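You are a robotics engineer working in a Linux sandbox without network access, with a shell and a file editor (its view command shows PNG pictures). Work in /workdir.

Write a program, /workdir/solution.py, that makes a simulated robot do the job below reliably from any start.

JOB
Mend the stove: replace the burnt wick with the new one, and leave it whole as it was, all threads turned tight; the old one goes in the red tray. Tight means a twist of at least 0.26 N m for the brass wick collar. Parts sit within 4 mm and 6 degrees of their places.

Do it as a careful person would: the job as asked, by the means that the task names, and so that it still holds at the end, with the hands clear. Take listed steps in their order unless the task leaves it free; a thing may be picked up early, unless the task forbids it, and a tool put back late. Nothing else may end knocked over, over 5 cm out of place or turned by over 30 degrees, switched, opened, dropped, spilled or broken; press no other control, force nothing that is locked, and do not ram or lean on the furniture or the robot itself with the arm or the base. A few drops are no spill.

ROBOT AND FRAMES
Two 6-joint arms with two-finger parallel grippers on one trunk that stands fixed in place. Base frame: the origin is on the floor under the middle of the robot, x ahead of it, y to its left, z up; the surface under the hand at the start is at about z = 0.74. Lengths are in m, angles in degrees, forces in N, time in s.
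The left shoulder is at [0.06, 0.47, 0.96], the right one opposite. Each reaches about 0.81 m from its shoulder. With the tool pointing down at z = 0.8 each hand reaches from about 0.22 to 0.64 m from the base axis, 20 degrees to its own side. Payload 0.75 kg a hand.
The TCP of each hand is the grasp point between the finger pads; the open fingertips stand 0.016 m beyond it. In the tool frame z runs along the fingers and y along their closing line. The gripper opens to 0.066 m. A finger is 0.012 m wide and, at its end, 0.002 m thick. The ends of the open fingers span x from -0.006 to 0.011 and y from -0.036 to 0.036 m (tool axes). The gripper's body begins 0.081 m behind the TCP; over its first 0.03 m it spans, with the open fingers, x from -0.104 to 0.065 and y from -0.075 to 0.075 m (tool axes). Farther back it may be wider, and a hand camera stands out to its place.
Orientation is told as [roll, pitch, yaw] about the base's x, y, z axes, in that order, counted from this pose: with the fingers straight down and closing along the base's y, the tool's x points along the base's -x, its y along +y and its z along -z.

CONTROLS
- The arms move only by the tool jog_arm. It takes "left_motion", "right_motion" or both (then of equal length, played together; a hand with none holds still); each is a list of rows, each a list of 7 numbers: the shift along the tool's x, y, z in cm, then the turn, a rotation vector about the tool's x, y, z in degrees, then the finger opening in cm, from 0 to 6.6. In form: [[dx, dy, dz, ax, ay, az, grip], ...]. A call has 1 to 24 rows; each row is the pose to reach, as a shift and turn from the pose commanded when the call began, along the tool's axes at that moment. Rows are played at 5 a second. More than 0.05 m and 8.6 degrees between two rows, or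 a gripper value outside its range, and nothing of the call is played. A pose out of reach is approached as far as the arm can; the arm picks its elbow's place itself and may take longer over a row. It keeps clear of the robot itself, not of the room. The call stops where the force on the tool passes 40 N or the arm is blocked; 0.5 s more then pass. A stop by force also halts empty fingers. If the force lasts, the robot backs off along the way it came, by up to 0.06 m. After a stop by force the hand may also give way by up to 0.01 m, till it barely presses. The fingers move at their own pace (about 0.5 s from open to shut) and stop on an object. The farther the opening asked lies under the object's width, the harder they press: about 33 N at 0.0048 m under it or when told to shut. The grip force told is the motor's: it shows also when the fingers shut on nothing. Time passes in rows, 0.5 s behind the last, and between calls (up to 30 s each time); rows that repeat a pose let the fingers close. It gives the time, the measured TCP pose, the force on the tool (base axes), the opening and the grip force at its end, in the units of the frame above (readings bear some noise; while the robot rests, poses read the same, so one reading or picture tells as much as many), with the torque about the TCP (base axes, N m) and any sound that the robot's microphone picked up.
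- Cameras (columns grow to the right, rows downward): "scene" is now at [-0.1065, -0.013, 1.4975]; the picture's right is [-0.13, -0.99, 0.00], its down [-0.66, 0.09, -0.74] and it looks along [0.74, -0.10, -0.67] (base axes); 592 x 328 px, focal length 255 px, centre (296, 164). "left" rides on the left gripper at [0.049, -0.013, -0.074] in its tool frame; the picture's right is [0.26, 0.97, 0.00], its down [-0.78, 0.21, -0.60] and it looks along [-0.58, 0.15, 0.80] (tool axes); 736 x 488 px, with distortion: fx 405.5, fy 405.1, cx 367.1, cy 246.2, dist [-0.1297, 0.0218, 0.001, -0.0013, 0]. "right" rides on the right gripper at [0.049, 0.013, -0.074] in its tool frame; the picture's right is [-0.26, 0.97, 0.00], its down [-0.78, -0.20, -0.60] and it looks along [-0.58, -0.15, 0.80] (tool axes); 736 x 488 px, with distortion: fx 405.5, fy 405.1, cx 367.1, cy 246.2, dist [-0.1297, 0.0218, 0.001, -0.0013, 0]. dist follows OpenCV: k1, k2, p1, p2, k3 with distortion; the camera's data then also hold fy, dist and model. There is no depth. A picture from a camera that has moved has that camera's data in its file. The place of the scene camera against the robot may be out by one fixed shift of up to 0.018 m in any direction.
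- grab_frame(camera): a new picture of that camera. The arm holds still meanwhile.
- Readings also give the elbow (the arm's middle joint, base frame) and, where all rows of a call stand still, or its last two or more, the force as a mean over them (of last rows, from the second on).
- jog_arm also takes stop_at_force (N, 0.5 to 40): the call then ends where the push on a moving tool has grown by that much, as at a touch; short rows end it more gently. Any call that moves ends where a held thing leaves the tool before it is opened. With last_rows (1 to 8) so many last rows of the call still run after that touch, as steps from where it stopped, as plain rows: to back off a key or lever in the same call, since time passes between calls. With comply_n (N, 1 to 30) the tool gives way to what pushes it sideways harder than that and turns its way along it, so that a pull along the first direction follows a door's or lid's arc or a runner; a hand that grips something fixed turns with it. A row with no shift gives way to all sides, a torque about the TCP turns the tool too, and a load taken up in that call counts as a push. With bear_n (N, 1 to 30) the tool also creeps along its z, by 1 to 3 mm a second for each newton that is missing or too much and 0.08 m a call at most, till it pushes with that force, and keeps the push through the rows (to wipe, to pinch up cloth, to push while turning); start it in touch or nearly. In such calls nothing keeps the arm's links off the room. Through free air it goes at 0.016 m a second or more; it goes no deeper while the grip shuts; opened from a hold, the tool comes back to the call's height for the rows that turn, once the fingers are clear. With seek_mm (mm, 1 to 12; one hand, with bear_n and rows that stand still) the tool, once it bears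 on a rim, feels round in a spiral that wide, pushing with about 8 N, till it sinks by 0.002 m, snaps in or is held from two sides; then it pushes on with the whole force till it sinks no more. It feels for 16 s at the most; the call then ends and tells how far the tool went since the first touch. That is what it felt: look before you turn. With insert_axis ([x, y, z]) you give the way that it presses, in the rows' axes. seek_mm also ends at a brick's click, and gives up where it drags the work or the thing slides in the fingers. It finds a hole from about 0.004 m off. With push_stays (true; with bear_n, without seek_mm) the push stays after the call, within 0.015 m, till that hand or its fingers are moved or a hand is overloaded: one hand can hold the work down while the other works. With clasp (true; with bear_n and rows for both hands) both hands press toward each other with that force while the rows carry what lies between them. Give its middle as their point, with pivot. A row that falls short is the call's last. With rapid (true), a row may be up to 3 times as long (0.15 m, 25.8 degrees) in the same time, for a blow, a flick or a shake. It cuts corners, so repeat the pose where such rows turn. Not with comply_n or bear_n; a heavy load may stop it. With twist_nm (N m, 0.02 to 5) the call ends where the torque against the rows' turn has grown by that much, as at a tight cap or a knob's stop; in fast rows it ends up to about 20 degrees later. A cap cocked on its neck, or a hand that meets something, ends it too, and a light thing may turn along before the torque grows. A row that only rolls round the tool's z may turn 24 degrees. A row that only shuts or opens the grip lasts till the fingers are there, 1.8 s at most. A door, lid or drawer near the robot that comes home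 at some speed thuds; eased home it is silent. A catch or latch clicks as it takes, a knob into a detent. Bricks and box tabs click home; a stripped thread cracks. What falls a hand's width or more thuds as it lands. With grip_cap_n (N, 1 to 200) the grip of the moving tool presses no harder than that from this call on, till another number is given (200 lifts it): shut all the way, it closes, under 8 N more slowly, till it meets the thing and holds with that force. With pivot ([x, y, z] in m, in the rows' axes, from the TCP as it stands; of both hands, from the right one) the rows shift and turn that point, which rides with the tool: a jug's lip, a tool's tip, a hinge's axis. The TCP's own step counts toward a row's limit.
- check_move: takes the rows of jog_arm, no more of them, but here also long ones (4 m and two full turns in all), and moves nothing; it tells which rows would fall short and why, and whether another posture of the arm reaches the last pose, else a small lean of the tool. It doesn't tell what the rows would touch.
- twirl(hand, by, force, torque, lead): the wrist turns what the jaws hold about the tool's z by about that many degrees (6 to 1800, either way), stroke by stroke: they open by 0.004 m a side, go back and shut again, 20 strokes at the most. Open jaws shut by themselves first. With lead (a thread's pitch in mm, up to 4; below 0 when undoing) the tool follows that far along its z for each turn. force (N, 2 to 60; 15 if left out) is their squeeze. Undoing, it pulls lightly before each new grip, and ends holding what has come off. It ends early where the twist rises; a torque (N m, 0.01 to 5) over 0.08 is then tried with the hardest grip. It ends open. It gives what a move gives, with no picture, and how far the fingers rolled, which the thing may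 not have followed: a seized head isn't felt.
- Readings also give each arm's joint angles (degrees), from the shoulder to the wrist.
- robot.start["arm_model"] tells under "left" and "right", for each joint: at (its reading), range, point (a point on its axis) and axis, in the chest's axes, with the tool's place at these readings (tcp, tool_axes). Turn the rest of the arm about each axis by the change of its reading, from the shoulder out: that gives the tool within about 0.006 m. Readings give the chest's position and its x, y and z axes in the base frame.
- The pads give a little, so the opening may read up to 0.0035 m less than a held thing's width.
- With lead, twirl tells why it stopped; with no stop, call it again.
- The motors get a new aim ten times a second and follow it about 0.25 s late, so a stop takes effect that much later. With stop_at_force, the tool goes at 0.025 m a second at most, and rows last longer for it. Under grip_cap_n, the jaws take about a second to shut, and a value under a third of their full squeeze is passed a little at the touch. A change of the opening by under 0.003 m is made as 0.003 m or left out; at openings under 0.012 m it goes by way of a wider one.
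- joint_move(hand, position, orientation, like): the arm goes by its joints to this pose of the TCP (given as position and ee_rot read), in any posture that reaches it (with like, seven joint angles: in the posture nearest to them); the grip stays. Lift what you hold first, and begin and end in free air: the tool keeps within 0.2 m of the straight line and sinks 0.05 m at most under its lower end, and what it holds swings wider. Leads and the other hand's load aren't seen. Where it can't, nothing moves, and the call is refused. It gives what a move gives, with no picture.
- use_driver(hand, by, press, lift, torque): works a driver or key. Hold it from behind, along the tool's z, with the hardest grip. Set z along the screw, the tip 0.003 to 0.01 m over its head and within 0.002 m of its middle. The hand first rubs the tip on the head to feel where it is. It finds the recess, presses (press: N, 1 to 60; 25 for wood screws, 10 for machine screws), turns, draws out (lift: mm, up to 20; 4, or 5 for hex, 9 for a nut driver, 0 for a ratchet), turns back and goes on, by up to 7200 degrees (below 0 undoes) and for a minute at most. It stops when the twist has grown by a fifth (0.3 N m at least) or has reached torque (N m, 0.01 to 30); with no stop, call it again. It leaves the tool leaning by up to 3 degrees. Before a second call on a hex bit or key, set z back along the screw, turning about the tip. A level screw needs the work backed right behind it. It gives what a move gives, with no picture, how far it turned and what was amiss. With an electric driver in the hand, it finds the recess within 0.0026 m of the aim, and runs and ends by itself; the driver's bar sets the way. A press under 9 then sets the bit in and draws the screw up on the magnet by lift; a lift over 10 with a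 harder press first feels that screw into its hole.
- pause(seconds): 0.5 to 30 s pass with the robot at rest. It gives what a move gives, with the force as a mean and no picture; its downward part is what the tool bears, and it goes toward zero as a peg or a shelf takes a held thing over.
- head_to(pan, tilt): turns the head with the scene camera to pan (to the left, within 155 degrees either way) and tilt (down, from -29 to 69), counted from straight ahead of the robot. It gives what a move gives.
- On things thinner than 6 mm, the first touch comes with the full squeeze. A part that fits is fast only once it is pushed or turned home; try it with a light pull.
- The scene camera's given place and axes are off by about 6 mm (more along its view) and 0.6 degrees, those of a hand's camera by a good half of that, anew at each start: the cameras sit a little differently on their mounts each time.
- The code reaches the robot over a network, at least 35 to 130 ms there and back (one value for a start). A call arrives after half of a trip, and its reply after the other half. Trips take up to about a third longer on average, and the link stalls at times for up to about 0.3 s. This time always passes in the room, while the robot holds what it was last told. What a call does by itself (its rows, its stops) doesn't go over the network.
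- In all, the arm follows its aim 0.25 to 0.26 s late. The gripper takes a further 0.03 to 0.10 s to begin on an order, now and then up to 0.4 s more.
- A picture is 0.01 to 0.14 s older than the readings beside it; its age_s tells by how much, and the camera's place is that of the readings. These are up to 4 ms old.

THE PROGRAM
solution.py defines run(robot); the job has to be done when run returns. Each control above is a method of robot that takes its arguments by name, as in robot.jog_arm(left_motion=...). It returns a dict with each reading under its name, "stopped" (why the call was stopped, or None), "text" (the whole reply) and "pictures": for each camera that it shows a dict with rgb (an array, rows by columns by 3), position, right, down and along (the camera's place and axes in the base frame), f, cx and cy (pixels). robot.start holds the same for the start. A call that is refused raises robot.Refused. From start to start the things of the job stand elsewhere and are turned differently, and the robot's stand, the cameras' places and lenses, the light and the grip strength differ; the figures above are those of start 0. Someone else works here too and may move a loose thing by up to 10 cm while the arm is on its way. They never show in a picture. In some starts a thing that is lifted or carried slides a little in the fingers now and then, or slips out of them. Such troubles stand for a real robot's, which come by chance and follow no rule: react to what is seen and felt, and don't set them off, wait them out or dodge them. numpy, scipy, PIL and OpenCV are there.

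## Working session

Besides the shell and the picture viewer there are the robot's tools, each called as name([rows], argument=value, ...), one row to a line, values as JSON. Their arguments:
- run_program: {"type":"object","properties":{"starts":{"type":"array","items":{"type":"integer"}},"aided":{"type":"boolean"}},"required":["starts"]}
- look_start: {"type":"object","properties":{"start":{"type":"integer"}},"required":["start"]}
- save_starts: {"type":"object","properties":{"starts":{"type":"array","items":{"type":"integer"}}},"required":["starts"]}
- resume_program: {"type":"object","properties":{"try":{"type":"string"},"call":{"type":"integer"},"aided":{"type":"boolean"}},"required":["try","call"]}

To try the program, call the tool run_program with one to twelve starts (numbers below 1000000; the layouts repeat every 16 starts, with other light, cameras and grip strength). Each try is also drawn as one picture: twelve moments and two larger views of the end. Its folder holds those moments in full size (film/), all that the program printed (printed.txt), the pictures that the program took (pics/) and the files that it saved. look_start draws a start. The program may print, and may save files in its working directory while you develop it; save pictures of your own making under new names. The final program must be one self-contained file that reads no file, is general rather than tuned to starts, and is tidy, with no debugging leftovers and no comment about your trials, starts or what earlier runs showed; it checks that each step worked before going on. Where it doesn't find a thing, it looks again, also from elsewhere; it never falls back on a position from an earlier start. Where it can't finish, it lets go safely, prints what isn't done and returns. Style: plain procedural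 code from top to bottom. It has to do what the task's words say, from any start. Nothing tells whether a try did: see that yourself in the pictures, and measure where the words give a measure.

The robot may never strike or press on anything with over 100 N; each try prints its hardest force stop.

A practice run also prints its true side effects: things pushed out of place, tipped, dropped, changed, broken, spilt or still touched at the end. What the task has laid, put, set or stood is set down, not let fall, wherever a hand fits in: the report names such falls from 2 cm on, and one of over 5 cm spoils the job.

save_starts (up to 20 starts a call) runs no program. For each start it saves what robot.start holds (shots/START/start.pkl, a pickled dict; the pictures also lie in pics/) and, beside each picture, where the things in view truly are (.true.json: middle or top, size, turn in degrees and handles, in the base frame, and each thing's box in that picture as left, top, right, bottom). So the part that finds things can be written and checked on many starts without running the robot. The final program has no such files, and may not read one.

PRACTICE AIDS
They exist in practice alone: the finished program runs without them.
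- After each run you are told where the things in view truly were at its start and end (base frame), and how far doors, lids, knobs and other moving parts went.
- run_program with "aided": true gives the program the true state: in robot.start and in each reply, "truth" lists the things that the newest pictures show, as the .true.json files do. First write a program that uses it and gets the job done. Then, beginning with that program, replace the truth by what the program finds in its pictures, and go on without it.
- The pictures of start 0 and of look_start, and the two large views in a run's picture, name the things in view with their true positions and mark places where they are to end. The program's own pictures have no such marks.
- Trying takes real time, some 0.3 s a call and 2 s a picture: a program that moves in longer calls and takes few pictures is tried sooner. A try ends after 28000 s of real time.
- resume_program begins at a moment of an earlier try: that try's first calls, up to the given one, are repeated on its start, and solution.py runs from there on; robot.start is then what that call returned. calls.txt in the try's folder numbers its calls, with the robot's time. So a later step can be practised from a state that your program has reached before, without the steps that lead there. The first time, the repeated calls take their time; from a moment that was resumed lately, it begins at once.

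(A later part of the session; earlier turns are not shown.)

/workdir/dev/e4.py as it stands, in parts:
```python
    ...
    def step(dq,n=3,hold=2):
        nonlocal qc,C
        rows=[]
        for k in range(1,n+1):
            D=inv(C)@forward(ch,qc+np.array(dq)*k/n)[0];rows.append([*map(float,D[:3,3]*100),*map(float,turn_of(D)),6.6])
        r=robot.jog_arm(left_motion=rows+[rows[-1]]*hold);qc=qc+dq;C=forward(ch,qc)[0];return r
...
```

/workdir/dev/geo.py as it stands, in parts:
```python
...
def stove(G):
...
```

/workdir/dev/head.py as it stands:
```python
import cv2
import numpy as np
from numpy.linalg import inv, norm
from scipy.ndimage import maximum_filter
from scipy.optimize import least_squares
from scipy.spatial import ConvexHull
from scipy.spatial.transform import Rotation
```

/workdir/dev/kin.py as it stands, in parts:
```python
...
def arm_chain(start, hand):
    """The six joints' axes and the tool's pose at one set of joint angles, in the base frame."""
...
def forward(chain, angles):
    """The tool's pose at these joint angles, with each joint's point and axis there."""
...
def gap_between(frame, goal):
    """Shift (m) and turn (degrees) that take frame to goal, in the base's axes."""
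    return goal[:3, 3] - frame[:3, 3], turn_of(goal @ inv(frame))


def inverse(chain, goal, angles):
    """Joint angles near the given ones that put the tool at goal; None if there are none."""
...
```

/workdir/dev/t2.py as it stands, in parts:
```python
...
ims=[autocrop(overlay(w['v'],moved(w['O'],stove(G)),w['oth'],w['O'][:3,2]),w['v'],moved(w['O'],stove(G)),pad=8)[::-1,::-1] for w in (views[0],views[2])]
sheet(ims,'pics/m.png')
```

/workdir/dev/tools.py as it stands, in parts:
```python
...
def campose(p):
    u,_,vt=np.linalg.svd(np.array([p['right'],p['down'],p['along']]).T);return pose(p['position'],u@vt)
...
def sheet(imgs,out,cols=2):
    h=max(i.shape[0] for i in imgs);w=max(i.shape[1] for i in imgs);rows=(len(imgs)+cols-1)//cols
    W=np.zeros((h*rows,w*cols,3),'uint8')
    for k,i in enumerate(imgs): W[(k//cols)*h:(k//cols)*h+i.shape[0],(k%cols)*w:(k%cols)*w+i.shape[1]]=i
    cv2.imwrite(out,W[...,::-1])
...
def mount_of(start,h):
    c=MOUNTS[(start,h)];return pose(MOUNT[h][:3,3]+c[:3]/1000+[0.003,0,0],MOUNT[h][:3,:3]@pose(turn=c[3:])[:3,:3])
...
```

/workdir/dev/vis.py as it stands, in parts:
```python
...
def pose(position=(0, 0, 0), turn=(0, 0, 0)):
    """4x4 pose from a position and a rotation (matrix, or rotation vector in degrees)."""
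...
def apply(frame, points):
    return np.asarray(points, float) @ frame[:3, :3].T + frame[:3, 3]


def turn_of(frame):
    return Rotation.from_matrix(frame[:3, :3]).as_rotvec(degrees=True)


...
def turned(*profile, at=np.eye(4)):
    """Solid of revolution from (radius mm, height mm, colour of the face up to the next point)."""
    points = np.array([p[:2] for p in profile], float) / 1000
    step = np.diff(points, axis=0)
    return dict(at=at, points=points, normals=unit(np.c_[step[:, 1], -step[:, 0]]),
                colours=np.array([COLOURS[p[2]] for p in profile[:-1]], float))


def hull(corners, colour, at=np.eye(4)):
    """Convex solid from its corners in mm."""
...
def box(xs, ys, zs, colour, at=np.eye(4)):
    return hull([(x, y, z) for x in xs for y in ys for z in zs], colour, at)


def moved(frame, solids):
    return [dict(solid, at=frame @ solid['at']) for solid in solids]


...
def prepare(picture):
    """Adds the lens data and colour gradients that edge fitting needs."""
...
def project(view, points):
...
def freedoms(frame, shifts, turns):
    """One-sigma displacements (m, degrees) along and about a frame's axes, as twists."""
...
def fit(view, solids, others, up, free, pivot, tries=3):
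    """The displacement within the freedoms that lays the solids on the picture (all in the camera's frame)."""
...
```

```bash
cd /workdir; cat > dev/ctl.py <<'EOF'
# ---------------------------------------------------------------- moving

DOWN = np.diag([-1.0, 1.0, -1.0])                       # the tool's axes with the fingers straight down
STRAIGHT_ELBOW = 13.0
FRICTION = np.array([0.30, 0.65, 0.35, 0.12, 0.15, 0.15])   # degrees by which a moving joint trails its command
OPEN = 6.6

world = SimpleNamespace()


class Trouble(Exception):
    """A step that did not work."""


def read_pose(reply, hand):
    return pose(reply[hand + '_position'], Rotation.from_euler('xyz', reply[hand + '_ee_rot'], degrees=True).as_matrix() @ DOWN)


def camera_pose(picture):
    axes = np.transpose([picture['right'], picture['down'], picture['along']])
    return pose(picture['position'], Rotation.from_matrix(axes).as_matrix())


def new_arm(start, hand):
    arm = SimpleNamespace(name=hand, chain=arm_chain(start, hand), offsets=np.zeros(6), shift=np.zeros(3),
                          opening=OPEN, trim=np.zeros(6), held=[],
                          mount=inv(read_pose(start, hand)) @ camera_pose(start['pictures'][hand]))
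    arm.mount[:3, 3] = 0.0486, -0.013 if hand == 'left' else 0.013, -0.0743
    take_reading(arm, start)
    rebase(arm)
    return arm


def take_reading(arm, reply):
    """Notes the joint angles (refined by the finer pose reading), the finger gap and the force."""
    angles = np.array(reply[arm.name + '_joint angles'])[arm.chain['real']]
    tool, points, axes = forward(arm.chain, angles)
    shift, turn = gap_between(tool, read_pose(reply, arm.name))
    slopes = np.c_[np.cross(axes, tool[:3, 3] - points), 0.5 * axes].T
    arm.angles = angles + np.degrees(np.linalg.solve(slopes.T @ slopes + 0.2 * np.eye(6),
                                                     slopes.T @ np.r_[shift, 0.5 * np.radians(turn)]))
    arm.gap = reply[arm.name + '_finger_gap']
    arm.force = np.array(reply[arm.name + '_force'])


def sag(arm, angles):
    """Degrees by which each joint's command has to lead it against gravity."""
    tool, points, axes = forward(arm.chain, angles)
    levers = np.cross(tool[:3, 3] - points, [0, 0, 1.0])
    return (levers * axes).sum(1) * np.array([0, 2.1, 1.7, 1.5, 1.5, 0]) + arm.trim


def rebase(arm):
    """After a move that the robot ended by itself, takes the command to be where the arm rests."""
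    arm.trim = np.zeros(6)
    arm.command = arm.angles + sag(arm, arm.angles)
    arm.aim = arm.angles.copy()


def call(control, **arguments):
    reply = getattr(world.robot, control)(**arguments)
    for arm in world.arms.values():
        take_reading(arm, reply)
    return reply


def tool_at(arm, angles):
    return pose(arm.shift) @ forward(arm.chain, angles + arm.offsets)[0]


def tool(arm):
    """Where the tool truly is, by the calibrated arm model."""
    return tool_at(arm, arm.angles)


def angles_for(arm, goal, near=None):
    """The joint readings that put the tool at goal, or None if it is out of comfortable reach."""
    near = arm.aim if near is None else near
    angles = inverse(arm.chain, pose(-arm.shift) @ goal, near + arm.offsets)
    if angles is None:
        return None
    angles = angles - arm.offsets
    low, high = arm.chain['range'].T
    inside = np.all((angles > low + 3) & (angles < high - 3))
    return angles if inside and angles[2] > 19 and angles[4] < 119 else None


def play(arm, commands, **options):
    """Sends joint commands as rows of jog_arm; gives the last reply."""
    for first in range(0, len(commands), 24):
        chunk = commands[first:first + 24]
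        origin = inv(forward(arm.chain, arm.command)[0])
        steps = [origin @ forward(arm.chain, angles)[0] for angles in chunk]
        rows = [np.r_[100 * step[:3, 3], turn_of(step), arm.opening].tolist() for step in steps]
        reply = call('jog_arm', **{arm.name + '_motion': rows}, **options)
        arm.command = chunk[-1]
        if reply['stopped'] or any('out of reach' in key for key in reply):
            rebase(arm)
            break
    return reply


def route(arm, goals, step, near=None):
    """Joint angles along straight lines through the goals, `step` metres a row; None if out of reach."""
    path = [arm.aim if near is None else near]
    for goal in goals:
        here = tool_at(arm, path[-1])
        shift, turn = gap_between(here, goal)
        count = int(max(1, np.ceil(norm(shift) / step), np.ceil(norm(turn) / min(7, 280 * step))))
        for k in np.arange(1, count + 1) / count:
            path.append(angles_for(arm, pose(here[:3, 3] + k * shift, pose(turn=k * turn)[:3, :3] @ here[:3, :3]), path[-1]))
            if path[-1] is None:
                return None
    return np.array(path)


def follow(arm, path, **options):
    """Plays a joint path, leading each joint by its friction, and leaves the command mid-way in the dead band."""
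    heading = np.clip(np.diff(np.vstack([arm.angles, path[1:]]), axis=0) / 0.08, -1, 1)
    commands = [angles + sag(arm, angles) + FRICTION * way for angles, way in zip(path[1:], heading)]
    rest = path[-1] + sag(arm, path[-1])
    way = np.where(heading[-1] < 0, -1, 1)
    commands += [rest + FRICTION * way * k for k in (1, 1, -0.9, -0.9, 0)]
    arm.aim = path[-1]
    return play(arm, commands, **options)


def move(arm, *goals, step=0.025, within=None, **options):
    """Straight moves of the tool; with `within` (m) it corrects itself till it is that close."""
    path = route(arm, goals, step)
    if path is None:
        raise Trouble(f'the {arm.name} hand cannot reach {np.round(goals[-1][:3, 3], 3)}')
    reply = follow(arm, path, **options)
    for _ in range(5 if within else 0):
        shift, turn = gap_between(tool(arm), goals[-1])
        if reply['stopped'] or norm(shift) + 0.05 * np.radians(norm(turn)) < within:
            break
        arm.trim += 0.8 * (path[-1] - arm.angles)
        reply = follow(arm, path[[-1, -1]])
    return reply


def set_fingers(arm, opening, force=200):
    arm.opening = opening
    return play(arm, [arm.command] * 4, grip_cap_n=force)


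def hand_pose(position, yaw=0.0, lean=0.0, spin=0.0):
    """Tool pose with the fingers leaning forward by `lean` toward the heading `yaw`, spun about themselves."""
    return pose(position, Rotation.from_euler('ZYZ', [yaw, -lean, spin], degrees=True).as_matrix() @ DOWN)


def heading_to(arm, place):
    """The direction (degrees) from the arm's shoulder to a place."""
    away = np.asarray(place)[:2] - arm.chain['points'][1][:2]
    return np.degrees(np.arctan2(away[1], away[0]))


def viewing_pose(arm, target, distance, elevation, yaw):
    """Tool pose from which the hand camera looks at target, heading `yaw` and down by `elevation`."""
    axes = Rotation.from_euler('ZY', [yaw, elevation], degrees=True).as_matrix() @ [[0, 0, 1], [1, 0, 0], [0, 1, 0]]
    return pose(target - distance * axes[:, 2], axes) @ inv(arm.mount)


# ---------------------------------------------------------------- hand cameras

def finger_cover(gap, margin=1.0):
    """Solids, in the tool's frame, that take in all of the fingers that the hand camera can see."""
    m = margin
    wedge = [(8 + m, -m, 16 + m), (-2 - m, -m, 16 + m), (8 + m, 1.7 + m, 16 + m), (-2 - m, 1.7 + m, 16 + m),
             (-20 - m, -m, -70), (-20 - m, 30, -70), (19.5 + m, 26 + m, -40), (19.5 + m, -m, -40), (19.5, 30, -70)]
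    knuckle = [(x, y, z) for x, z in ((18, -34), (24 + m, -38), (27.5 + m, -45), (26 + m, -53), (18, -70), (5, -70))
               for y in (3 - m, 26 + m)]
    return [hull([(x, side * y, z) for x, y, z in corners], 'unknown', pose((0, side * gap / 2, 0)))
            for side in (1, -1) for corners in (wedge, knuckle)]


def finger_tips(gap):
    """The exact shape of the fingers' ends, in the tool's frame."""
    tip = [(7.9, 0, 16), (-1.9, 0, 16), (7.9, 1.7, 16), (-1.9, 1.7, 16),
           (14.5, 0, -16), (-8.6, 0, -16), (14.5, 15.2, -16), (-8.6, 15.2, -16)]
    shaft = [(15.5, -1, -14), (-9.6, -1, -14), (15.5, 16, -14), (-9.6, 16, -14), (30, -1, -60), (-20, -1, -60), (30, 36, -60), (-20, 36, -60)]
    return [[hull([(x, side * y, z) for x, y, z in corners], colour, pose((0, side * gap / 2, 0))) for side in (1, -1)]
            for corners, colour in ((tip, 'black'), (shaft, 'unknown'))]


def look(arm):
    """A picture of the hand camera, with its pose and what hides parts of it."""
    view = prepare(world.robot.grab_frame(camera=arm.name)['pictures'][arm.name])
    view.update(pose=tool(arm) @ arm.mount, angles=arm.angles.copy(), cover=moved(inv(arm.mount), finger_cover(arm.gap)))
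    return view


def calibrate_mount(arm):
    """Finds the camera's place on the hand from the open fingers in its picture."""
    view = look(arm)
    tool_seen = inv(arm.mount)
    tips, shafts = (moved(tool_seen, solids) for solids in finger_tips(arm.gap))
    best = None
    for depth in (-0.005, 0, 0.005):
        start = pose((0, 0, depth))
        result = fit(view, moved(start, tips), moved(start, shafts), np.array([0, 0, -1.0]),
                     freedoms(np.eye(4), 0.003, 0.3), tool_seen[:3, 3])
        if best is None or result['share'] > best[0]:
            best = result['share'], inv(result['motion'] @ start @ tool_seen)
    if best[0] < 0.4:
        return False
    arm.mount = best[1]
    return True


def locate(view, solids, frame, free, others=(), tries=3):
    """Fits solids that lie near `frame`; `free` are twists in the base frame. Gives the fit, with the new frame."""
    camera = inv(view['pose'])
    axes, origin = camera[:3, :3], camera[:3, 3]
    spins = free[:, 3:] @ axes.T
    twists = np.c_[free[:, :3] @ axes.T + np.cross(origin, spins), spins]
    result = fit(view, moved(camera @ frame, solids), view['cover'] + moved(camera, list(others)),
                 axes[:, 2], twists, (camera @ frame)[:3, 3], tries)
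    result['frame'] = view['pose'] @ result['motion'] @ camera @ frame
    return result


def calibrate_arm(arm, sightings, stove):
    """Joint offsets and the stove's pose that best explain the stove's poses seen from the hand camera."""
    def unpack(x):
        return x[:6], x[6:9], pose(stove[:3, 3] + x[9:12], (0, 0, x[12])) @ pose(turn=stove[:3, :3])

    def misses(x):
        offsets, shift, place = unpack(x)
        out, drift = [offsets / (0.5, 0.5, 0.5, 3, 3, 3), [(place[2, 3] - TABLE) / 0.003]], []
        for angles, seen in sightings:
            true_tool = pose(shift) @ forward(arm.chain, angles + offsets)[0]
            gap, turn = gap_between(true_tool @ arm.mount @ seen, place)
            out += [gap / 0.0007, turn / (0.2, 0.2, 0.3)]
            drift.append(true_tool[:3, 3] - forward(arm.chain, angles)[0][:3, 3])
        return np.concatenate(out + [np.mean(drift, 0) / 0.004])

    solution = least_squares(misses, np.zeros(13), loss='soft_l1', f_scale=2, x_scale=[1] * 6 + [0.003] * 6 + [1])
    arm.offsets, arm.shift, place = unpack(solution.x)
    return place, np.sqrt(np.mean(solution.fun ** 2))
EOF
echo "from types import SimpleNamespace" > /tmp/h; cat /tmp/h <(echo) dev/head.py > /tmp/h2; mv /tmp/h2 dev/head.py
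cat > dev/dbg.py <<'EOF'
import pickle, time, os
np.set_printoptions(precision=4,suppress=True,linewidth=200)
def P(*a): open('dbg.txt','a').write(' '.join(str(x) for x in a)+'\n')
DBG=SimpleNamespace(n=0,calls=0,views=[],t=0,truth=None)
def fmt(T): return f"{(T[:3,3]*1000).round(1)} {turn_of(T).round(1)}"
def fmtt(T): return f"{(T[:3,3]*1000).round(1)} {Rotation.from_matrix(T[:3,:3]@DOWN).as_euler('xyz',degrees=True).round(1)}"
class Spy:
    def __init__(s,r): s.r=r;s.start=r.start;s.Refused=r.Refused
    def __getattr__(s,k):
        def f(**kw):
            r=getattr(s.r,k)(**kw);DBG.calls+=1
            if 'time_s' in r: DBG.t=r['time_s']
            if r.get('truth'): DBG.truth={x['name']:x for x in r['truth']}
            ex={a:b for a,b in r.items() if not a.startswith(('left_','right_','chest','head pan','time_s','text','pictures','truth','stopped','taken')) and 'joints allow' not in a}
            if r.get('stopped') or ex: P('  #',DBG.calls,k,'stopped:',r.get('stopped'),ex)
            return r
        return f
_look=look
def look(arm,tag=''):
    v=_look(arm);DBG.n+=1;v['id']=DBG.n
    os.makedirs('v',exist_ok=True)
    pickle.dump(dict(pic=dict(rgb=v['rgb'].astype('uint8'),f=v['focal'][0],fy=v['focal'][1],cx=v['centre'][0],cy=v['centre'][1],dist=v['dist']),pose=v['pose'],angles=v['angles'],mount=arm.mount,gap=arm.gap,hand=arm.name,tag=tag,truth=DBG.truth,call=DBG.calls,stove=getattr(world,'stove',None)),open(f'v/{DBG.n:03d}.pkl','wb'))
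    P('  look',DBG.n,arm.name,tag,'call',DBG.calls,'t',DBG.t)
    return v
def status(arm,tag=''):
    s,t=gap_between(tool_at(arm,arm.aim),tool(arm))
    P(tag,'call',DBG.calls,'t',DBG.t,fmtt(tool(arm)),'err',(s*1000).round(1),t.round(1),'F',arm.force,'gap',arm.gap,'trim',arm.trim.round(2))
def tr(*names):
    for n,x in (DBG.truth or {}).items():
        if any(k in n for k in names): P('   truth',n,x.get('centre'),'size',x.get('size'),'yaw',x.get('yaw'),'tilt',x.get('tilt'),x.get('foot_top_z'))
def save_state(tag):
    pickle.dump({k:v for k,v in vars(world).items() if k!='robot'},open(f'state_{tag}.pkl','wb'));P('STATE',tag,'call',DBG.calls)
def load_state(robot,path,calls=0):
    for k,v in pickle.load(open(path,'rb')).items(): setattr(world,k,v)
    world.robot=Spy(robot);DBG.calls=calls
EOF
cat >> dev/tools.py <<'EOF'
exec(open('/workdir/dev/ctl.py').read());TABLE=0.74
def loadview(run,i):
    d=pickle.load(open(f'/workdir/runs/{run}/v/{i:03d}.pkl','rb'));v=prepare(d['pic']);v.update({k:d[k] for k in d if k!='pic'});v['cover']=moved(inv(d['mount']),finger_cover(d['gap']));return v
def show(run,ids,out='pics/m.png',cols=2,gamma=0.75,scale=1.0):
    ims=[]
    for i in ids:
        d=pickle.load(open(f'/workdir/runs/{run}/v/{i:03d}.pkl','rb'));im=np.ascontiguousarray((255*(d['pic']['rgb']/255)**gamma).astype('uint8')[::-1,::-1])
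        im=cv2.resize(im,None,fx=scale,fy=scale,interpolation=cv2.INTER_AREA if scale<1 else cv2.INTER_CUBIC)
        cv2.putText(im,f"{i} {d['hand']} {d['tag']}",(4,14),0,0.5,(255,255,0),1);ims.append(im)
    sheet(ims,out,cols)
EOF
cat > dev/show.py <<'EOF'
exec(open('/workdir/dev/tools.py').read())
show(sys.argv[1],[int(a) for a in sys.argv[4:]],cols=int(sys.argv[2]),scale=float(sys.argv[3]))
EOF
cat > dev/t5.py <<'EOF'
exec(open('dev/tools.py').read())
class Rb:
    def grab_frame(s,camera): return s.start
for st in range(16):
    r=Rb();r.start=pickle.load(open(f'shots/{st}/start.pkl','rb'));world.robot=r
    for h in('left','right'):
        a=new_arm(r.start,h);ok=calibrate_mount(a);s,t=gap_between(a.mount,mount_of(st,h));print(st,h,ok,(s*1000).round(1),t.round(1),end=' | ')
    print()
EOF
python3 dev/t5.py
```

```text
0 left True [ 0.4  0.2 -0.3] [ 0.1 -0.1  0.1] | 0 right True [-0.3 -0.6 -0.2] [-0.4  0.  -0.2] | 
1 left True [ 0.3 -0.  -0.4] [ 0. -0. -0.] | 1 right True [-0.2 -0.3 -0.3] [-0.2  0.  -0.1] | 
2 left True [ 0.2  0.3 -0.5] [0.2 0.1 0.1] | 2 right True [-0.4  0.  -0.3] [-0.   0.1 -0. ] | 
3 left True [ 0.1  0.9 -0.6] [0.5 0.1 0.2] | 3 right True [-0.3 -0.4 -0. ] [-0.2 -0.  -0.1] | 
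4 left True [ 0.4 -0.6 -0.1] [-0.2 -0.2 -0.2] | 4 right True [-0.2 -0.1  0. ] [-0.1 -0.1 -0.1] | 
5 left True [ 0.5 -0.3 -0.1] [-0.1 -0.2 -0. ] | 5 right True [-0.2 -0.1 -0. ] [-0.1 -0.1 -0.1] | 
6 left True [-0.8  2.2  3.4] [ 0.1 -0.   0.6] | 6 right True [-0.8  0.4 -0.1] [0.1 0.3 0.1] | 
7 left True [ 0.3  0.7 -0.5] [ 0.3 -0.   0.2] | 7 right True [-0.3  0.1 -0.3] [-0.  0.  0.] | 
8 left True [-0.  -0.4 -0.6] [-0.1  0.2 -0.1] | 8 right True [-0.5  0.7 -0.1] [0.3 0.1 0.2] | 
9 left True [-0.6  2.2  3.5] [ 0.  -0.1  0.6] | 9 right True [-0.2  0.1  0. ] [-0.  -0.1 -0. ] | 
10 left True [ 0.1 -0.7 -0.3] [-0.3  0.1 -0.2] | 10 right True [-0.4 -0.3 -0.1] [-0.2  0.1 -0.1] | 
11 left True [ 0.5  0.2 -0.2] [ 0.1 -0.1  0.1] | 11 right True [-0.5  0.   0.1] [-0.   0.1 -0. ] | 
12 left True [ 0.2  0.3 -0.2] [ 0.2 -0.   0.1] | 12 right True [-0.1 -0.4  0.1] [-0.3 -0.1 -0.1] | 
13 left True [ 0.1  0.4 -0.4] [0.2 0.1 0.1] | 13 right True [-0.4  0.2  0. ] [0.  0.  0.1] | 
14 left True [ 0.3  0.  -0.5] [0.1 0.  0. ] | 14 right True [-0.1 -0.6 -0.2] [-0.4 -0.1 -0.2] | 
15 left True [ 0.8  1.3 -0.6] [ 0.7 -0.3  0.3] | 15 right True [-0.2  0.  -0.1] [-0.1 -0.1 -0. ] | 
```

```bash
cd /workdir; cat > dev/t6.py <<'EOF'
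exec(open('dev/tools.py').read())
ims=[]
for st in (1,3,7,8,12,15):
    p=pickle.load(open(f'shots/{st}/start.pkl','rb'))['pictures']['scene'];v=prepare(p);C=inv(campose(p))
    ys=np.arange(1.2,-0.7,-0.004);xs=np.arange(1.1,0.0,-0.004);X,Y=np.meshgrid(xs,ys,indexing='ij')
    u=project(v,apply(C,np.stack([X,Y,X*0+0.74],-1))).astype('float32');im=cv2.remap((255*(v['rgb']/255)**0.7).astype('uint8'),u[...,0],u[...,1],1)
    for y in np.arange(-0.6,1.2,0.2): cv2.putText(im,f'{y:.1f}',(int((1.2-y)/0.004),270),0,0.35,(255,255,0));im[::4,int((1.2-y)/0.004)]=(0,255,255)
    for x in np.arange(0.2,1.1,0.2): cv2.putText(im,f'{x:.1f}',(0,int((1.1-x)/0.004)),0,0.35,(255,255,0));im[int((1.1-x)/0.004),::4]=(0,255,255)
    ims.append(im)
sheet(ims,'pics/m.png',3)
EOF
python3 dev/t6.py
```

```text
(no output)
```

View /workdir/pics/m.png

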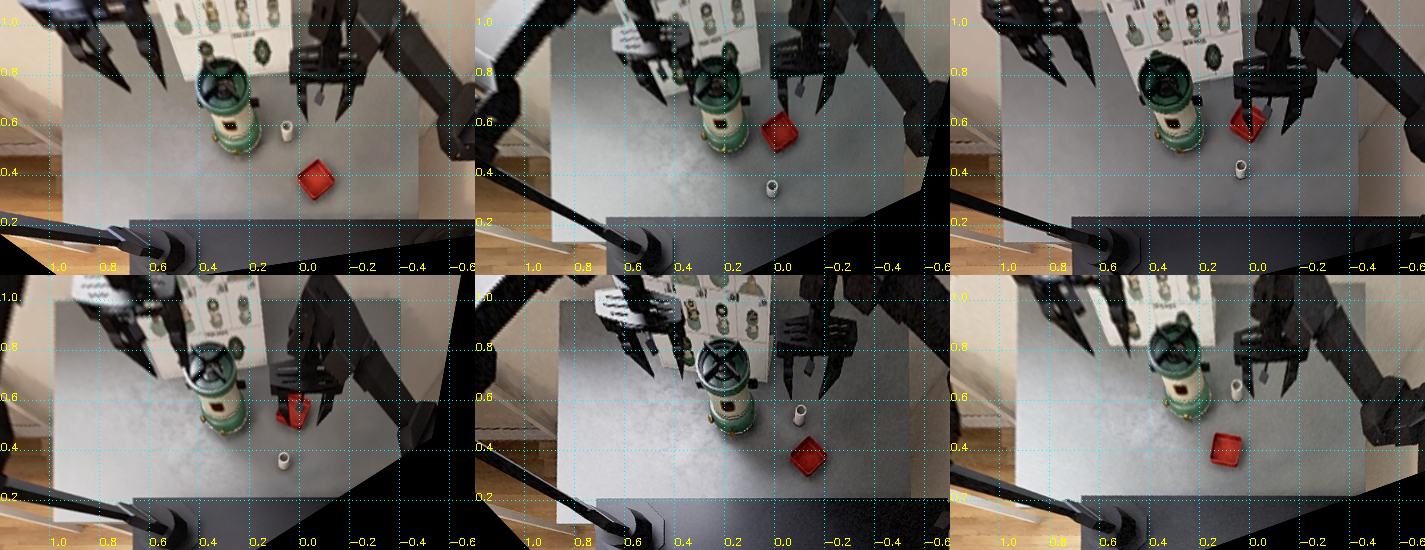

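```bash
cd /workdir; cat > dev/parts.py <<'EOF'
# ---------------------------------------------------------------- the stove's parts (mm, z up from the tank's foot)

TABLE = 0.74
TANK = [turned((80, 8, 'green'), (85, 11, 'cream'), (85, 14, 'green'), (85, 46, 'green'), (73, 54, 'green'), (69, 56, 'green'), (0, 56)),
        turned((0, 105.5, 'brass'), (10.8, 105.5, 'brass'), (10.8, 109.5, 'brass'), (0, 109.5), at=pose((0, 0, 0.0384), (0, -90, 0)))]
CHIMNEY = [turned((69.1, 56, 'green'), (69.1, 60.6, 'cream'), (69.1, 141.5, 'green'), (69.1, 145.4, 'cream'), (68, 152, 'cream'),
                  (38, 152, 'black'), (38, 163, 'black'), (30, 163, 'black'), (30, 150, 'unknown'), (0, 150))] + [
    box((-6.6, 6.6), (side * 66, side * 101.7), (107, 126.7), 'black') for side in (1, -1)]
PLATE = [turned((38.4, 152, 'green'), (82, 152, 'green'), (82, 172, 'green'), (76.1, 172, 'green'), (76.1, 159, 'green'),
                (38.4, 159, 'green'), (38.4, 152))]
REST = [turned((75, 159, 'black'), (75, 166.2, 'black'), (64.2, 166.2, 'black'), (64.2, 159))] + [
    box((18.5, 73.4), (-3.2, 3.2), (166.2, 187), 'black', pose(turn=(0, 0, 45 + 90 * k))) for k in range(4)]
EOF
cat > dev/e5.py <<'EOF'
def setup(robot):
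    world.robot=Spy(robot)
    world.arms={h:new_arm(robot.start,h) for h in('left','right')}
    L,R=world.arms['left'],world.arms['right']
    T={x['name']:x for x in robot.start['truth']}
    stove=pose([*T['stove chimney']['centre'][:2],TABLE]);c=stove[:3,3]
    move(R,hand_pose([0.33,-0.25,1.03],20));
    move(L,hand_pose([0.33,c[1]+0.25,1.03]),hand_pose([0.36,c[1]+0.3,0.90],0,-10));P(calibrate_mount(L),fmt(L.mount))
    P(calibrate_mount(R),fmt(R.mount))
    move(L,hand_pose([0.33,c[1]+0.25,1.03]))
    sight=[];az=heading_to(L,c)
    for d,el,yaw in [(0.30,45,az-35),(0.28,60,az),(0.30,38,az),(0.30,48,az+35)]:
        move(L,viewing_pose(L,c+[0,0,0.11],d,el,yaw));status(L);v=look(L,'cal')
        r=locate(v,TANK+CHIMNEY+PLATE+REST,stove,freedoms(v['pose'],0.008,3));P(r['share'],r['count'],fmt(r['frame']))
        sight.append((L.angles.copy(),inv(v['pose'])@r['frame']))
    world.stove,rms=calibrate_arm(L,sight,stove);P('cal',rms,L.offsets,L.shift,fmt(world.stove))
    move(R,viewing_pose(R,c+[0,0,0.14],0.33,22,70));look(R,'watch')
def at(r,ang,z,base=None):
    base=world.stove if base is None else base
    return apply(base,[r*np.cos(np.radians(ang)),r*np.sin(np.radians(ang)),z])
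def up(T,dz): return pose([0,0,dz])@T
def run(robot):
    setup(robot);L,R=world.arms['left'],world.arms['right'];c=world.stove[:3,3]
    save_state('cal')
    g=hand_pose(at(0.032,135,0.184),-45)
    set_fingers(L,3.0)
    move(L,up(g,0.04),within=0.001);status(L,'above');look(L,'above rest')
    move(L,g,step=0.01,within=0.001);status(L,'at');look(R,'at rest')
    set_fingers(L,0);status(L,'shut')
    move(L,up(g,0.04),step=0.01);status(L,'lifted');look(L,'lifted');look(R,'lifted');tr('rest','plate')
    D=pose([0.50-c[0],0.52,0])
    move(L,up(D@g,0.04),up(D@g,-0.14));status(L,'over');look(L,'over table');tr('rest')
    move(L,up(D@g,-0.160),step=0.005);status(L,'down')
    set_fingers(L,3.0);move(L,up(D@g,-0.05));set_fingers(L,6.6);look(L,'parked');tr('rest')
    move(L,up(D@g,0.05))
    az=heading_to(L,c)
    move(L,viewing_pose(L,c+[0,0,0.13],0.26,55,az));look(L,'plate on')
    save_state('rest')
    g=hand_pose(at(0.079,az+180,0.177),az-90)
    set_fingers(L,3.0)
    move(L,up(g,0.04),within=0.001);status(L,'above');look(L,'above plate')
    move(L,g,step=0.01,within=0.001);status(L,'at');look(R,'at plate')
    set_fingers(L,0);status(L,'shut')
    move(L,up(g,0.04),step=0.01);status(L,'lifted');look(L,'lifted');look(R,'lifted');tr('chimney','plate')
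    save_state('platelift')
EOF
cat > dev/mk.sh <<'EOF'
#!/bin/bash
cd /workdir/dev; cat head.py vis.py kin.py ctl.py parts.py dbg.py "$@" > ../solution.py
EOF
chmod +x dev/mk.sh; dev/mk.sh e5.py
```

```text
(no output)
```

run_program(starts=[0], aided=true)

```text
start 0: the program ran to its end; ended at 109 s after 60 calls; force stops 0; side effects: stove plate is still touched; picture: runs/007_start0/film.png
truly, at the start (base frame, m): new wick middle [0.382, 0.047, 0.763], turned -6.0 degrees; flame spreader middle [0.55, 0.15, 0.86], turned -90.0 degrees; burner cone middle [0.55, 0.15, 0.844], turned -90.0 degrees; stove chimney middle [0.55, 0.15, 0.85], turned -90.0 degrees; stove top plate middle [0.55, 0.15, 0.902], turned -90.0 degrees; iron pan rest middle [0.55, 0.15, 0.913], turned -90.0 degrees; stove scrap top [0.544, -0.225, 0.744], turned -123.0 degrees; red tray middle [0.544, -0.225, 0.755], turned -123.0 degrees; paraffin stove tank middle [0.538, 0.151, 0.799], turned -90.0 degrees
truly, at the end (base frame, m): new wick middle [0.382, 0.047, 0.763], turned -6.0 degrees; flame spreader middle [0.55, 0.15, 0.86], turned -90.0 degrees; burner cone middle [0.55, 0.15, 0.844], turned -90.0 degrees; stove chimney middle [0.55, 0.152, 0.85], turned -90.0 degrees; stove top plate middle [0.551, 0.154, 0.931], turned -86.0 degrees; iron pan rest middle [0.501, 0.669, 0.754], turned -90.0 degrees; stove scrap top [0.544, -0.225, 0.744], turned -123.0 degrees; paraffin stove tank middle [0.539, 0.151, 0.799], turned -90.0 degrees; red tray middle [0.544, -0.225, 0.755], turned -123.0 degrees; paraffin stove leaflet middle [0.818, 0.174, 0.873], turned -85.0 degrees
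```

```bash
cd /workdir; cat runs/007_start0/dbg.txt; python3 dev/show.py 007_start0 3 0.7 8 9 10 11 12 13 14 15 16 17 18 19
```

```text
  look 1 left  call 3 t 8.1
True [ 47.  -13.  -71.6] [-31.2 -24.2  72.5]
  look 2 right  call 4 t 8.1
True [ 45.6  11.8 -69.7] [-25.8 -33.5 100.9]
 call 6 t 15.5 [493.8 293.  997.3] [  2.2  -7.7 -82.9] err [ 0.3  0.1 -0.9] [0.2 0.  0.2] F [ 1.6 -0.8  0.1] gap 0.066 trim [0. 0. 0. 0. 0. 0.]
  look 3 left cal call 7 t 15.5
0.7132144166172566 487.1254465495863 [550.8 144.8 740.8] [-0.2 -1.  -1.7]
 call 8 t 18.9 [ 467.   203.9 1011.2] [ -1.6   6.8 -48.5] err [ 0.4 -1.5 -4.4] [ 0.2  0.1 -0.5] F [ 4.9 -5.2  1.3] gap 0.066 trim [0. 0. 0. 0. 0. 0.]
  look 4 left cal call 9 t 18.9
0.6955752729215331 504.29207286811146 [550.6 141.6 740.6] [-0.7 -0.5 -1.7]
 call 10 t 22.0 [408.4 244.6 979. ] [  4.1 -14.5 -48.4] err [0.8 0.7 0.6] [ 0.1  0.1 -0. ] F [-2.   1.2 -0.8] gap 0.066 trim [0. 0. 0. 0. 0. 0.]
  look 5 left cal call 11 t 22.0
0.7132874261021503 480.75572519284935 [551.7 141.6 743. ] [-0.2 -0.9 -1.8]
 call 12 t 25.3 [ 403.5  145.5 1003.6] [  1.5  -4.9 -13.3] err [-0.9 -0.6 -2.5] [ 0.1  0.1 -0.3] F [ 1.8 -1.5 -0.4] gap 0.066 trim [0. 0. 0. 0. 0. 0.]
  look 6 left cal call 13 t 25.3
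0.6984141508418314 493.77880464517483 [552.7 139.6 741.1] [-0.7 -0.5 -1.9]
cal 0.3600218671291209 [-0.0001  0.0331  0.3467 -0.0426  0.4892  1.8063] [ 0.0024 -0.0017  0.0025] [550.3 147.1 739.8] [0. 0. 0.]
  look 7 right watch call 15 t 29.8
STATE cal call 15
above call 21 t 41.8 [527.9 170.2 963.3] [  0.2   0.1 -45.1] err [ 0.2  0.5 -0.5] [ 0.3 -0.  -0.1] F [-1.4  0.6 -1.4] gap 0.03 trim [ 0.06 -0.36 -0.06 -0.04  0.04  0.09]
  look 8 left above rest call 22 t 41.8
at call 28 t 53.4 [526.5 170.3 921.4] [ -0.1   0.3 -45. ] err [-1.2  0.6 -2.5] [0.2 0.3 0. ] F [ 0.7 -0.7 -0.5] gap 0.03 trim [-0.08 -0.16 -0.05  0.05  0.25  0.07]
  look 9 right at rest call 29 t 53.4
shut call 30 t 55.3 [525.5 171.1 922.2] [ -0.1   0.7 -45. ] err [-2.2  1.5 -1.6] [0.4 0.6 0. ] F [-3.2  2.7 -0.2] gap 0.0077 trim [-0.08 -0.16 -0.05  0.05  0.25  0.07]
lifted call 31 t 58.1 [525.8 171.6 957.9] [ -0.2   1.2 -44.9] err [-1.9  2.  -6. ] [0.7 1.  0.1] F [-6.   3.5 -6.1] gap 0.0077 trim [-0.08 -0.16 -0.05  0.05  0.25  0.07]
  look 10 left lifted call 32 t 58.1
  look 11 right lifted call 33 t 58.1
   truth stove top plate [0.55, 0.15, 0.902] size [0.164, 0.164, 0.02] yaw -90.0 tilt 0 [0.892, 0.912]
   truth iron pan rest [0.55, 0.15, 0.949] size [0.149, 0.149, 0.028] yaw -90.0 tilt 1 [0.934, 0.964]
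over call 35 t 66.7 [474.9 691.1 782.2] [ -0.2   0.1 -44.8] err [-2.4  1.4 -1.6] [-0.1  0.3  0.2] F [ 2.1  1.4 -3.8] gap 0.0077 trim [-0.08 -0.16 -0.05  0.05  0.25  0.07]
  look 12 left over table call 36 t 66.7
   truth iron pan rest [0.5, 0.669, 0.77] size [0.149, 0.149, 0.028] yaw -90.0 tilt 5 [0.747, 0.792]
down call 37 t 69.3 [475.4 691.1 765. ] [ -0.1   0.1 -44.7] err [-1.9  1.4  1.2] [-0.   0.1  0.3] F [ 0.3 -0.2 -3.1] gap 0.0077 trim [-0.08 -0.16 -0.05  0.05  0.25  0.07]
  look 13 left parked call 41 t 75.2
   truth iron pan rest [0.501, 0.669, 0.754] size [0.149, 0.149, 0.028] yaw -90.0 tilt 0 [0.74, 0.768]
  look 14 left plate on call 45 t 84.2
STATE rest call 45
above call 50 t 95.4 [483.8 190.8 956.4] [  -0.2    0.  -123.4] err [-0.5  0.3 -0.4] [ 0.1  0.1 -0. ] F [-1.1  0.6 -0.3] gap 0.0295 trim [-0.01  0.18 -0.37  0.08  0.09 -0.03]
  look 15 left above plate call 51 t 95.4
at call 55 t 103.7 [484.3 190.1 916.2] [   0.1   -0.1 -123.4] err [-0.1 -0.4 -0.6] [-0.1 -0.  -0. ] F [-0.1 -0.6  0.2] gap 0.0295 trim [-0.06 -0.15  0.19  0.24 -0.2   0.13]
  look 16 right at plate call 56 t 103.7
shut call 57 t 105.4 [484.3 189.1 916.3] [   0.4   -0.2 -123.4] err [-0.  -1.4 -0.6] [-0.4 -0.2 -0. ] F [ 4.1 -3.4  3.8] gap 0.0048 trim [-0.06 -0.15  0.19  0.24 -0.2   0.13]
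lifted call 58 t 108.3 [482.2 191.7 948.5] [  -1.1   -0.  -123.2] err [-2.1  1.2 -8.3] [0.6 0.9 0.2] F [ 0.  -0.6 -3.2] gap 0.0048 trim [-0.06 -0.15  0.19  0.24 -0.2   0.13]
  look 17 left lifted call 59 t 108.3
  look 18 right lifted call 60 t 108.3
   truth stove chimney [0.55, 0.152, 0.85] size [0.204, 0.138, 0.108] yaw -90.0 tilt 0 [0.796, 0.904]
   truth stove top plate [0.551, 0.154, 0.931] size [0.164, 0.164, 0.02] yaw -86.0 tilt 2 [0.916, 0.946]
STATE platelift call 60Traceback (most recent call last):
  File "/workdir/dev/show.py", line 2, in <module>
    show(sys.argv[1],[int(a) for a in sys.argv[4:]],cols=int(sys.argv[2]),scale=float(sys.argv[3]))
    ~~~~^^^^^^^^^^^^^^^^^^^^^^^^^^^^^^^^^^^^^^^^^^^^^^^^^^^^^^^^^^^^^^^^^^^^^^^^^^^^^^^^^^^^^^^^^^^
  File "<string>", line 71, in show
FileNotFoundError: [Errno 2] No such file or directory: '/workdir/runs/007_start0/v/019.pkl'
```

View /workdir/pics/m.png

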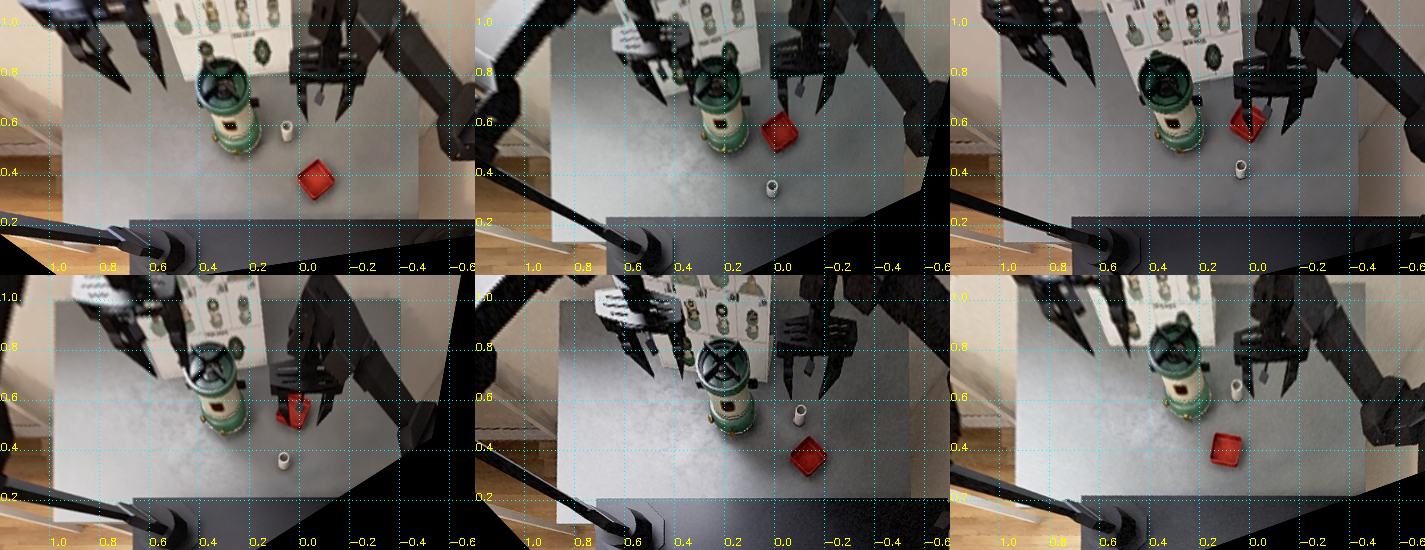

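```bash
cd /workdir; python3 dev/show.py 007_start0 3 0.7 8 9 10 11 13 14 15 17 18
```

```text
(no output)
```

View /workdir/pics/m.png

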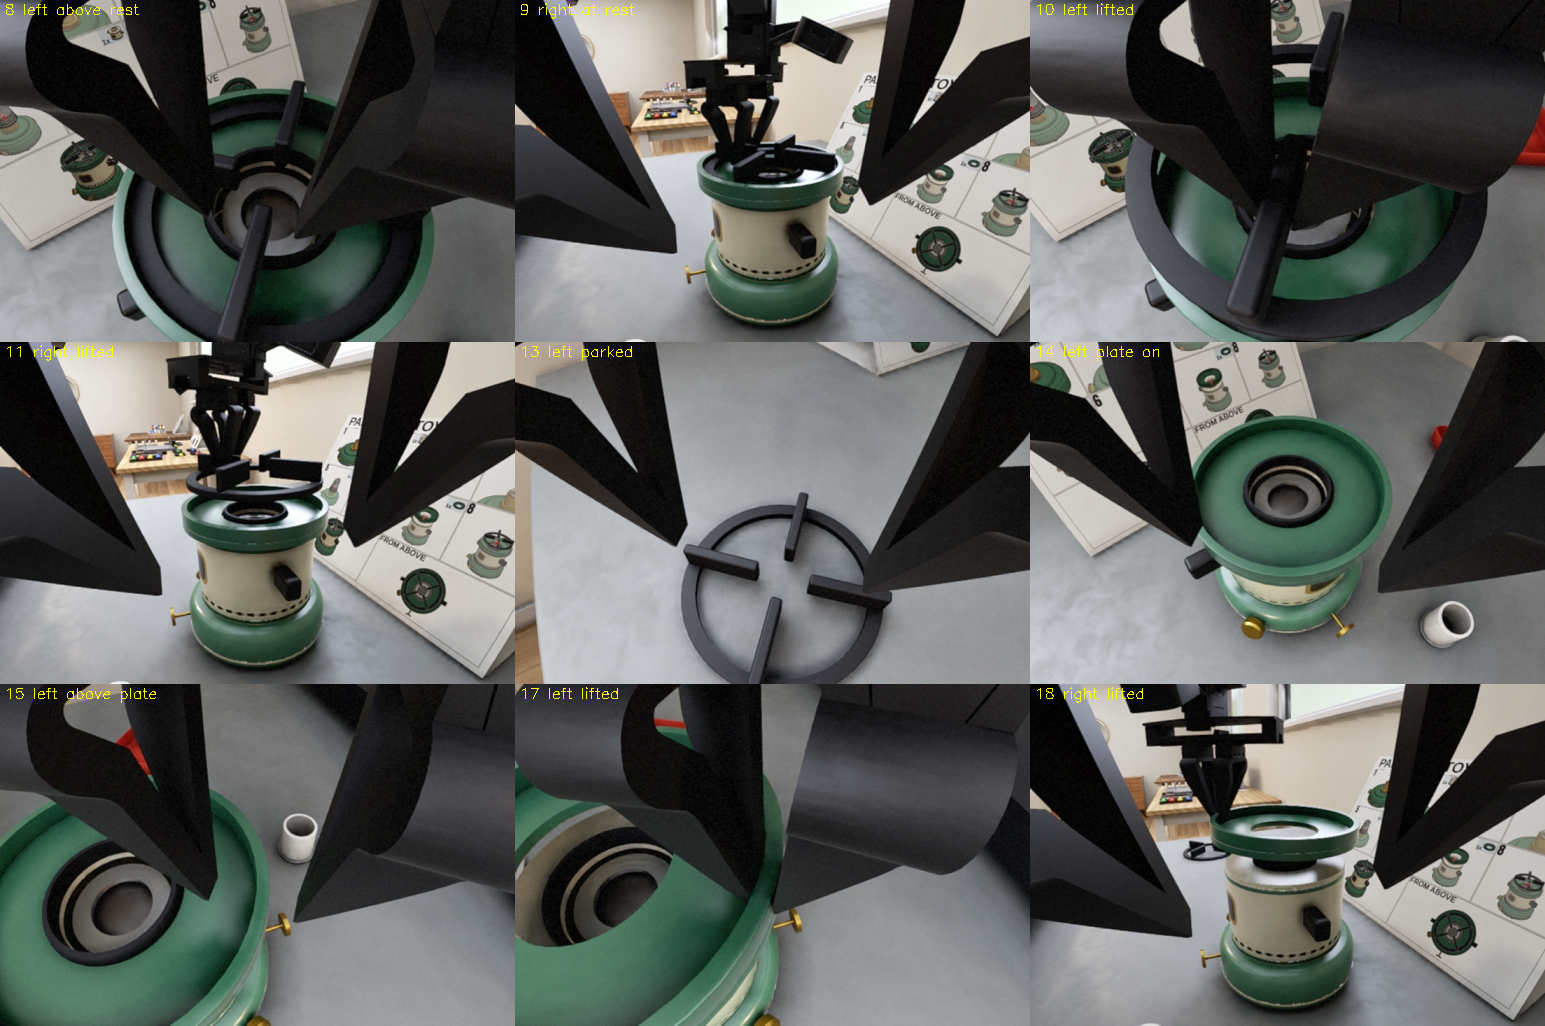

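```bash
cd /workdir; python3 - <<'EOF'
s=open('dev/dbg.py').read()
s=s.replace("r=getattr(s.r,k)(**kw);DBG.calls+=1","t0=time.time();r=getattr(s.r,k)(**kw);DBG.calls+=1;open('times.txt','a').write(f\"{DBG.calls} {k} {time.time()-t0:.2f} {r.get('time_s',DBG.t)-DBG.t:.2f} {time.time():.1f}\\n\")")
s+='''
_follow=follow
def follow(arm,path,**o):
    a0=arm.angles.copy();r=_follow(arm,path,**o)
    open('follow.txt','a').write(f"{DBG.calls} {arm.name[0]} n={len(path)} last={np.round(path[-1]-(a0 if len(path)==2 else path[-2]),2)} err={np.round(arm.angles-path[-1],2)} lag={np.round(arm.command-arm.angles,2)} q={np.round(arm.angles,0)}\\n")
    return r
def at(r,ang,z,base=None):
    base=world.stove if base is None else base
    return apply(base,[r*np.cos(np.radians(ang)),r*np.sin(np.radians(ang)),z])
def up(T,dz): return pose([0,0,dz])@T
'''
open('dev/dbg.py','w').write(s)
EOF
cat > dev/e6.py <<'EOF'
def run(robot):
    load_state(robot,'/workdir/runs/007_start0/state_platelift.pkl',60)
    L,R=world.arms['left'],world.arms['right'];c=world.stove[:3,3];az=heading_to(L,c)
    g=hand_pose(at(0.079,az+180,0.177),az-90)
    D=pose([0.345-c[0],0.53,0])
    move(L,up(D@g,0.04),up(D@g,-0.135));status(L,'over');look(L,'over table');tr('plate')
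    move(L,up(D@g,-0.152),step=0.005);status(L,'down')
    set_fingers(L,3.0);L.opening=6.6;move(L,up(D@g,-0.05));look(L,'parked');tr('plate')
    move(L,up(D@g,0.05),viewing_pose(L,c+[0,0,0.13],0.24,55,az));look(L,'chimney on');look(R,'chimney')
    save_state('plate')
    g=hand_pose(at(0.034,az+180,0.169),az-90)@pose([-0.003,0,0])
    L.opening=3.0
    move(L,up(g,0.03),within=0.001);status(L,'above')
    move(L,g,step=0.01,within=0.001);status(L,'at')
    set_fingers(L,0);status(L,'shut')
    move(L,up(g,0.03),step=0.01);status(L,'lifted');look(L,'lifted');look(R,'lifted');tr('chimney','cone')
    back=pose(-0.015*np.array([np.cos(np.radians(az)),np.sin(np.radians(az)),0]))
    move(L,up(back@g,0.06),up(back@g,0.115),step=0.01);status(L,'lifted');look(L,'lifted');look(R,'lifted');tr('chimney','cone')
    D=pose([0.0,0.30,0])
    move(L,up(D@back@g,0.115),up(D@g,-0.035));status(L,'over');look(L,'over table');tr('chimney')
    move(L,up(D@g,-0.056),step=0.005);status(L,'down')
    set_fingers(L,3.0);L.opening=6.6;move(L,up(D@g,0.06));look(L,'parked');tr('chimney')
    save_state('chimney')
    look(R,'cone')
    for d,el,yaw in [(0.2,65,az),(0.22,45,az-20),(0.24,28,az)]:
        move(L,viewing_pose(L,c+[0,0,0.09],d,el,yaw));look(L,'cone');tr('cone','tank','collar','spread','wick')
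    save_state('cone')
EOF
dev/mk.sh e6.py
```

```text
(no output)
```

resume_program(try="runs/007_start0", call=60, aided=true)

```text
start 0: the program crashed; ended at 109 s after 0 calls; force stops 0; side effects: stove plate is still touched; picture: runs/008_start0/film.png
truly, at the start (base frame, m): new wick middle [0.382, 0.047, 0.763], turned -6.0 degrees; flame spreader middle [0.55, 0.15, 0.86], turned -90.0 degrees; burner cone middle [0.55, 0.15, 0.844], turned -90.0 degrees; stove chimney middle [0.55, 0.15, 0.85], turned -90.0 degrees; stove top plate middle [0.55, 0.15, 0.902], turned -90.0 degrees; iron pan rest middle [0.55, 0.15, 0.913], turned -90.0 degrees; stove scrap top [0.544, -0.225, 0.744], turned -123.0 degrees; red tray middle [0.544, -0.225, 0.755], turned -123.0 degrees; paraffin stove tank middle [0.538, 0.151, 0.799], turned -90.0 degrees
truly, at the end (base frame, m): new wick middle [0.382, 0.047, 0.763], turned -6.0 degrees; flame spreader middle [0.55, 0.15, 0.86], turned -90.0 degrees; burner cone middle [0.55, 0.15, 0.844], turned -90.0 degrees; stove chimney middle [0.55, 0.152, 0.85], turned -90.0 degrees; stove top plate middle [0.551, 0.154, 0.931], turned -86.0 degrees; iron pan rest middle [0.501, 0.669, 0.754], turned -90.0 degrees; stove scrap top [0.544, -0.225, 0.744], turned -123.0 degrees; paraffin stove tank middle [0.539, 0.151, 0.799], turned -90.0 degrees; red tray middle [0.544, -0.225, 0.755], turned -123.0 degrees; paraffin stove leaflet middle [0.818, 0.174, 0.873], turned -85.0 degrees
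Traceback (most recent call last):
  File "solution.py", line 633, in run
    move(L,up(D@g,0.04),up(D@g,-0.135));status(L,'over');look(L,'over table');tr('plate')
    ~~~~^^^^^^^^^^^^^^^^^^^^^^^^^^^^^^^
  File "solution.py", line 461, in move
    raise Trouble(f'the {arm.name} hand cannot reach {np.round(goals[-1][:3, 3], 3)}')
<run_path>.Trouble: the left hand cannot reach [0.279 0.721 0.782]
```

```bash
cd /workdir; R=$(ls runs | tail -1); echo $R; cat runs/$R/dbg.txt | cut -c1-170; head -20 runs/$R/times.txt | cut -d' ' -f1-4 | tr '\n' ';'; echo; cat runs/$R/follow.txt | cut -c1-190
```

```text
008_start0
cat: runs/008_start0/dbg.txt: No such file or directory
head: cannot open 'runs/008_start0/times.txt' for reading: No such file or directory
cat: runs/008_start0/follow.txt: No such file or directory
```

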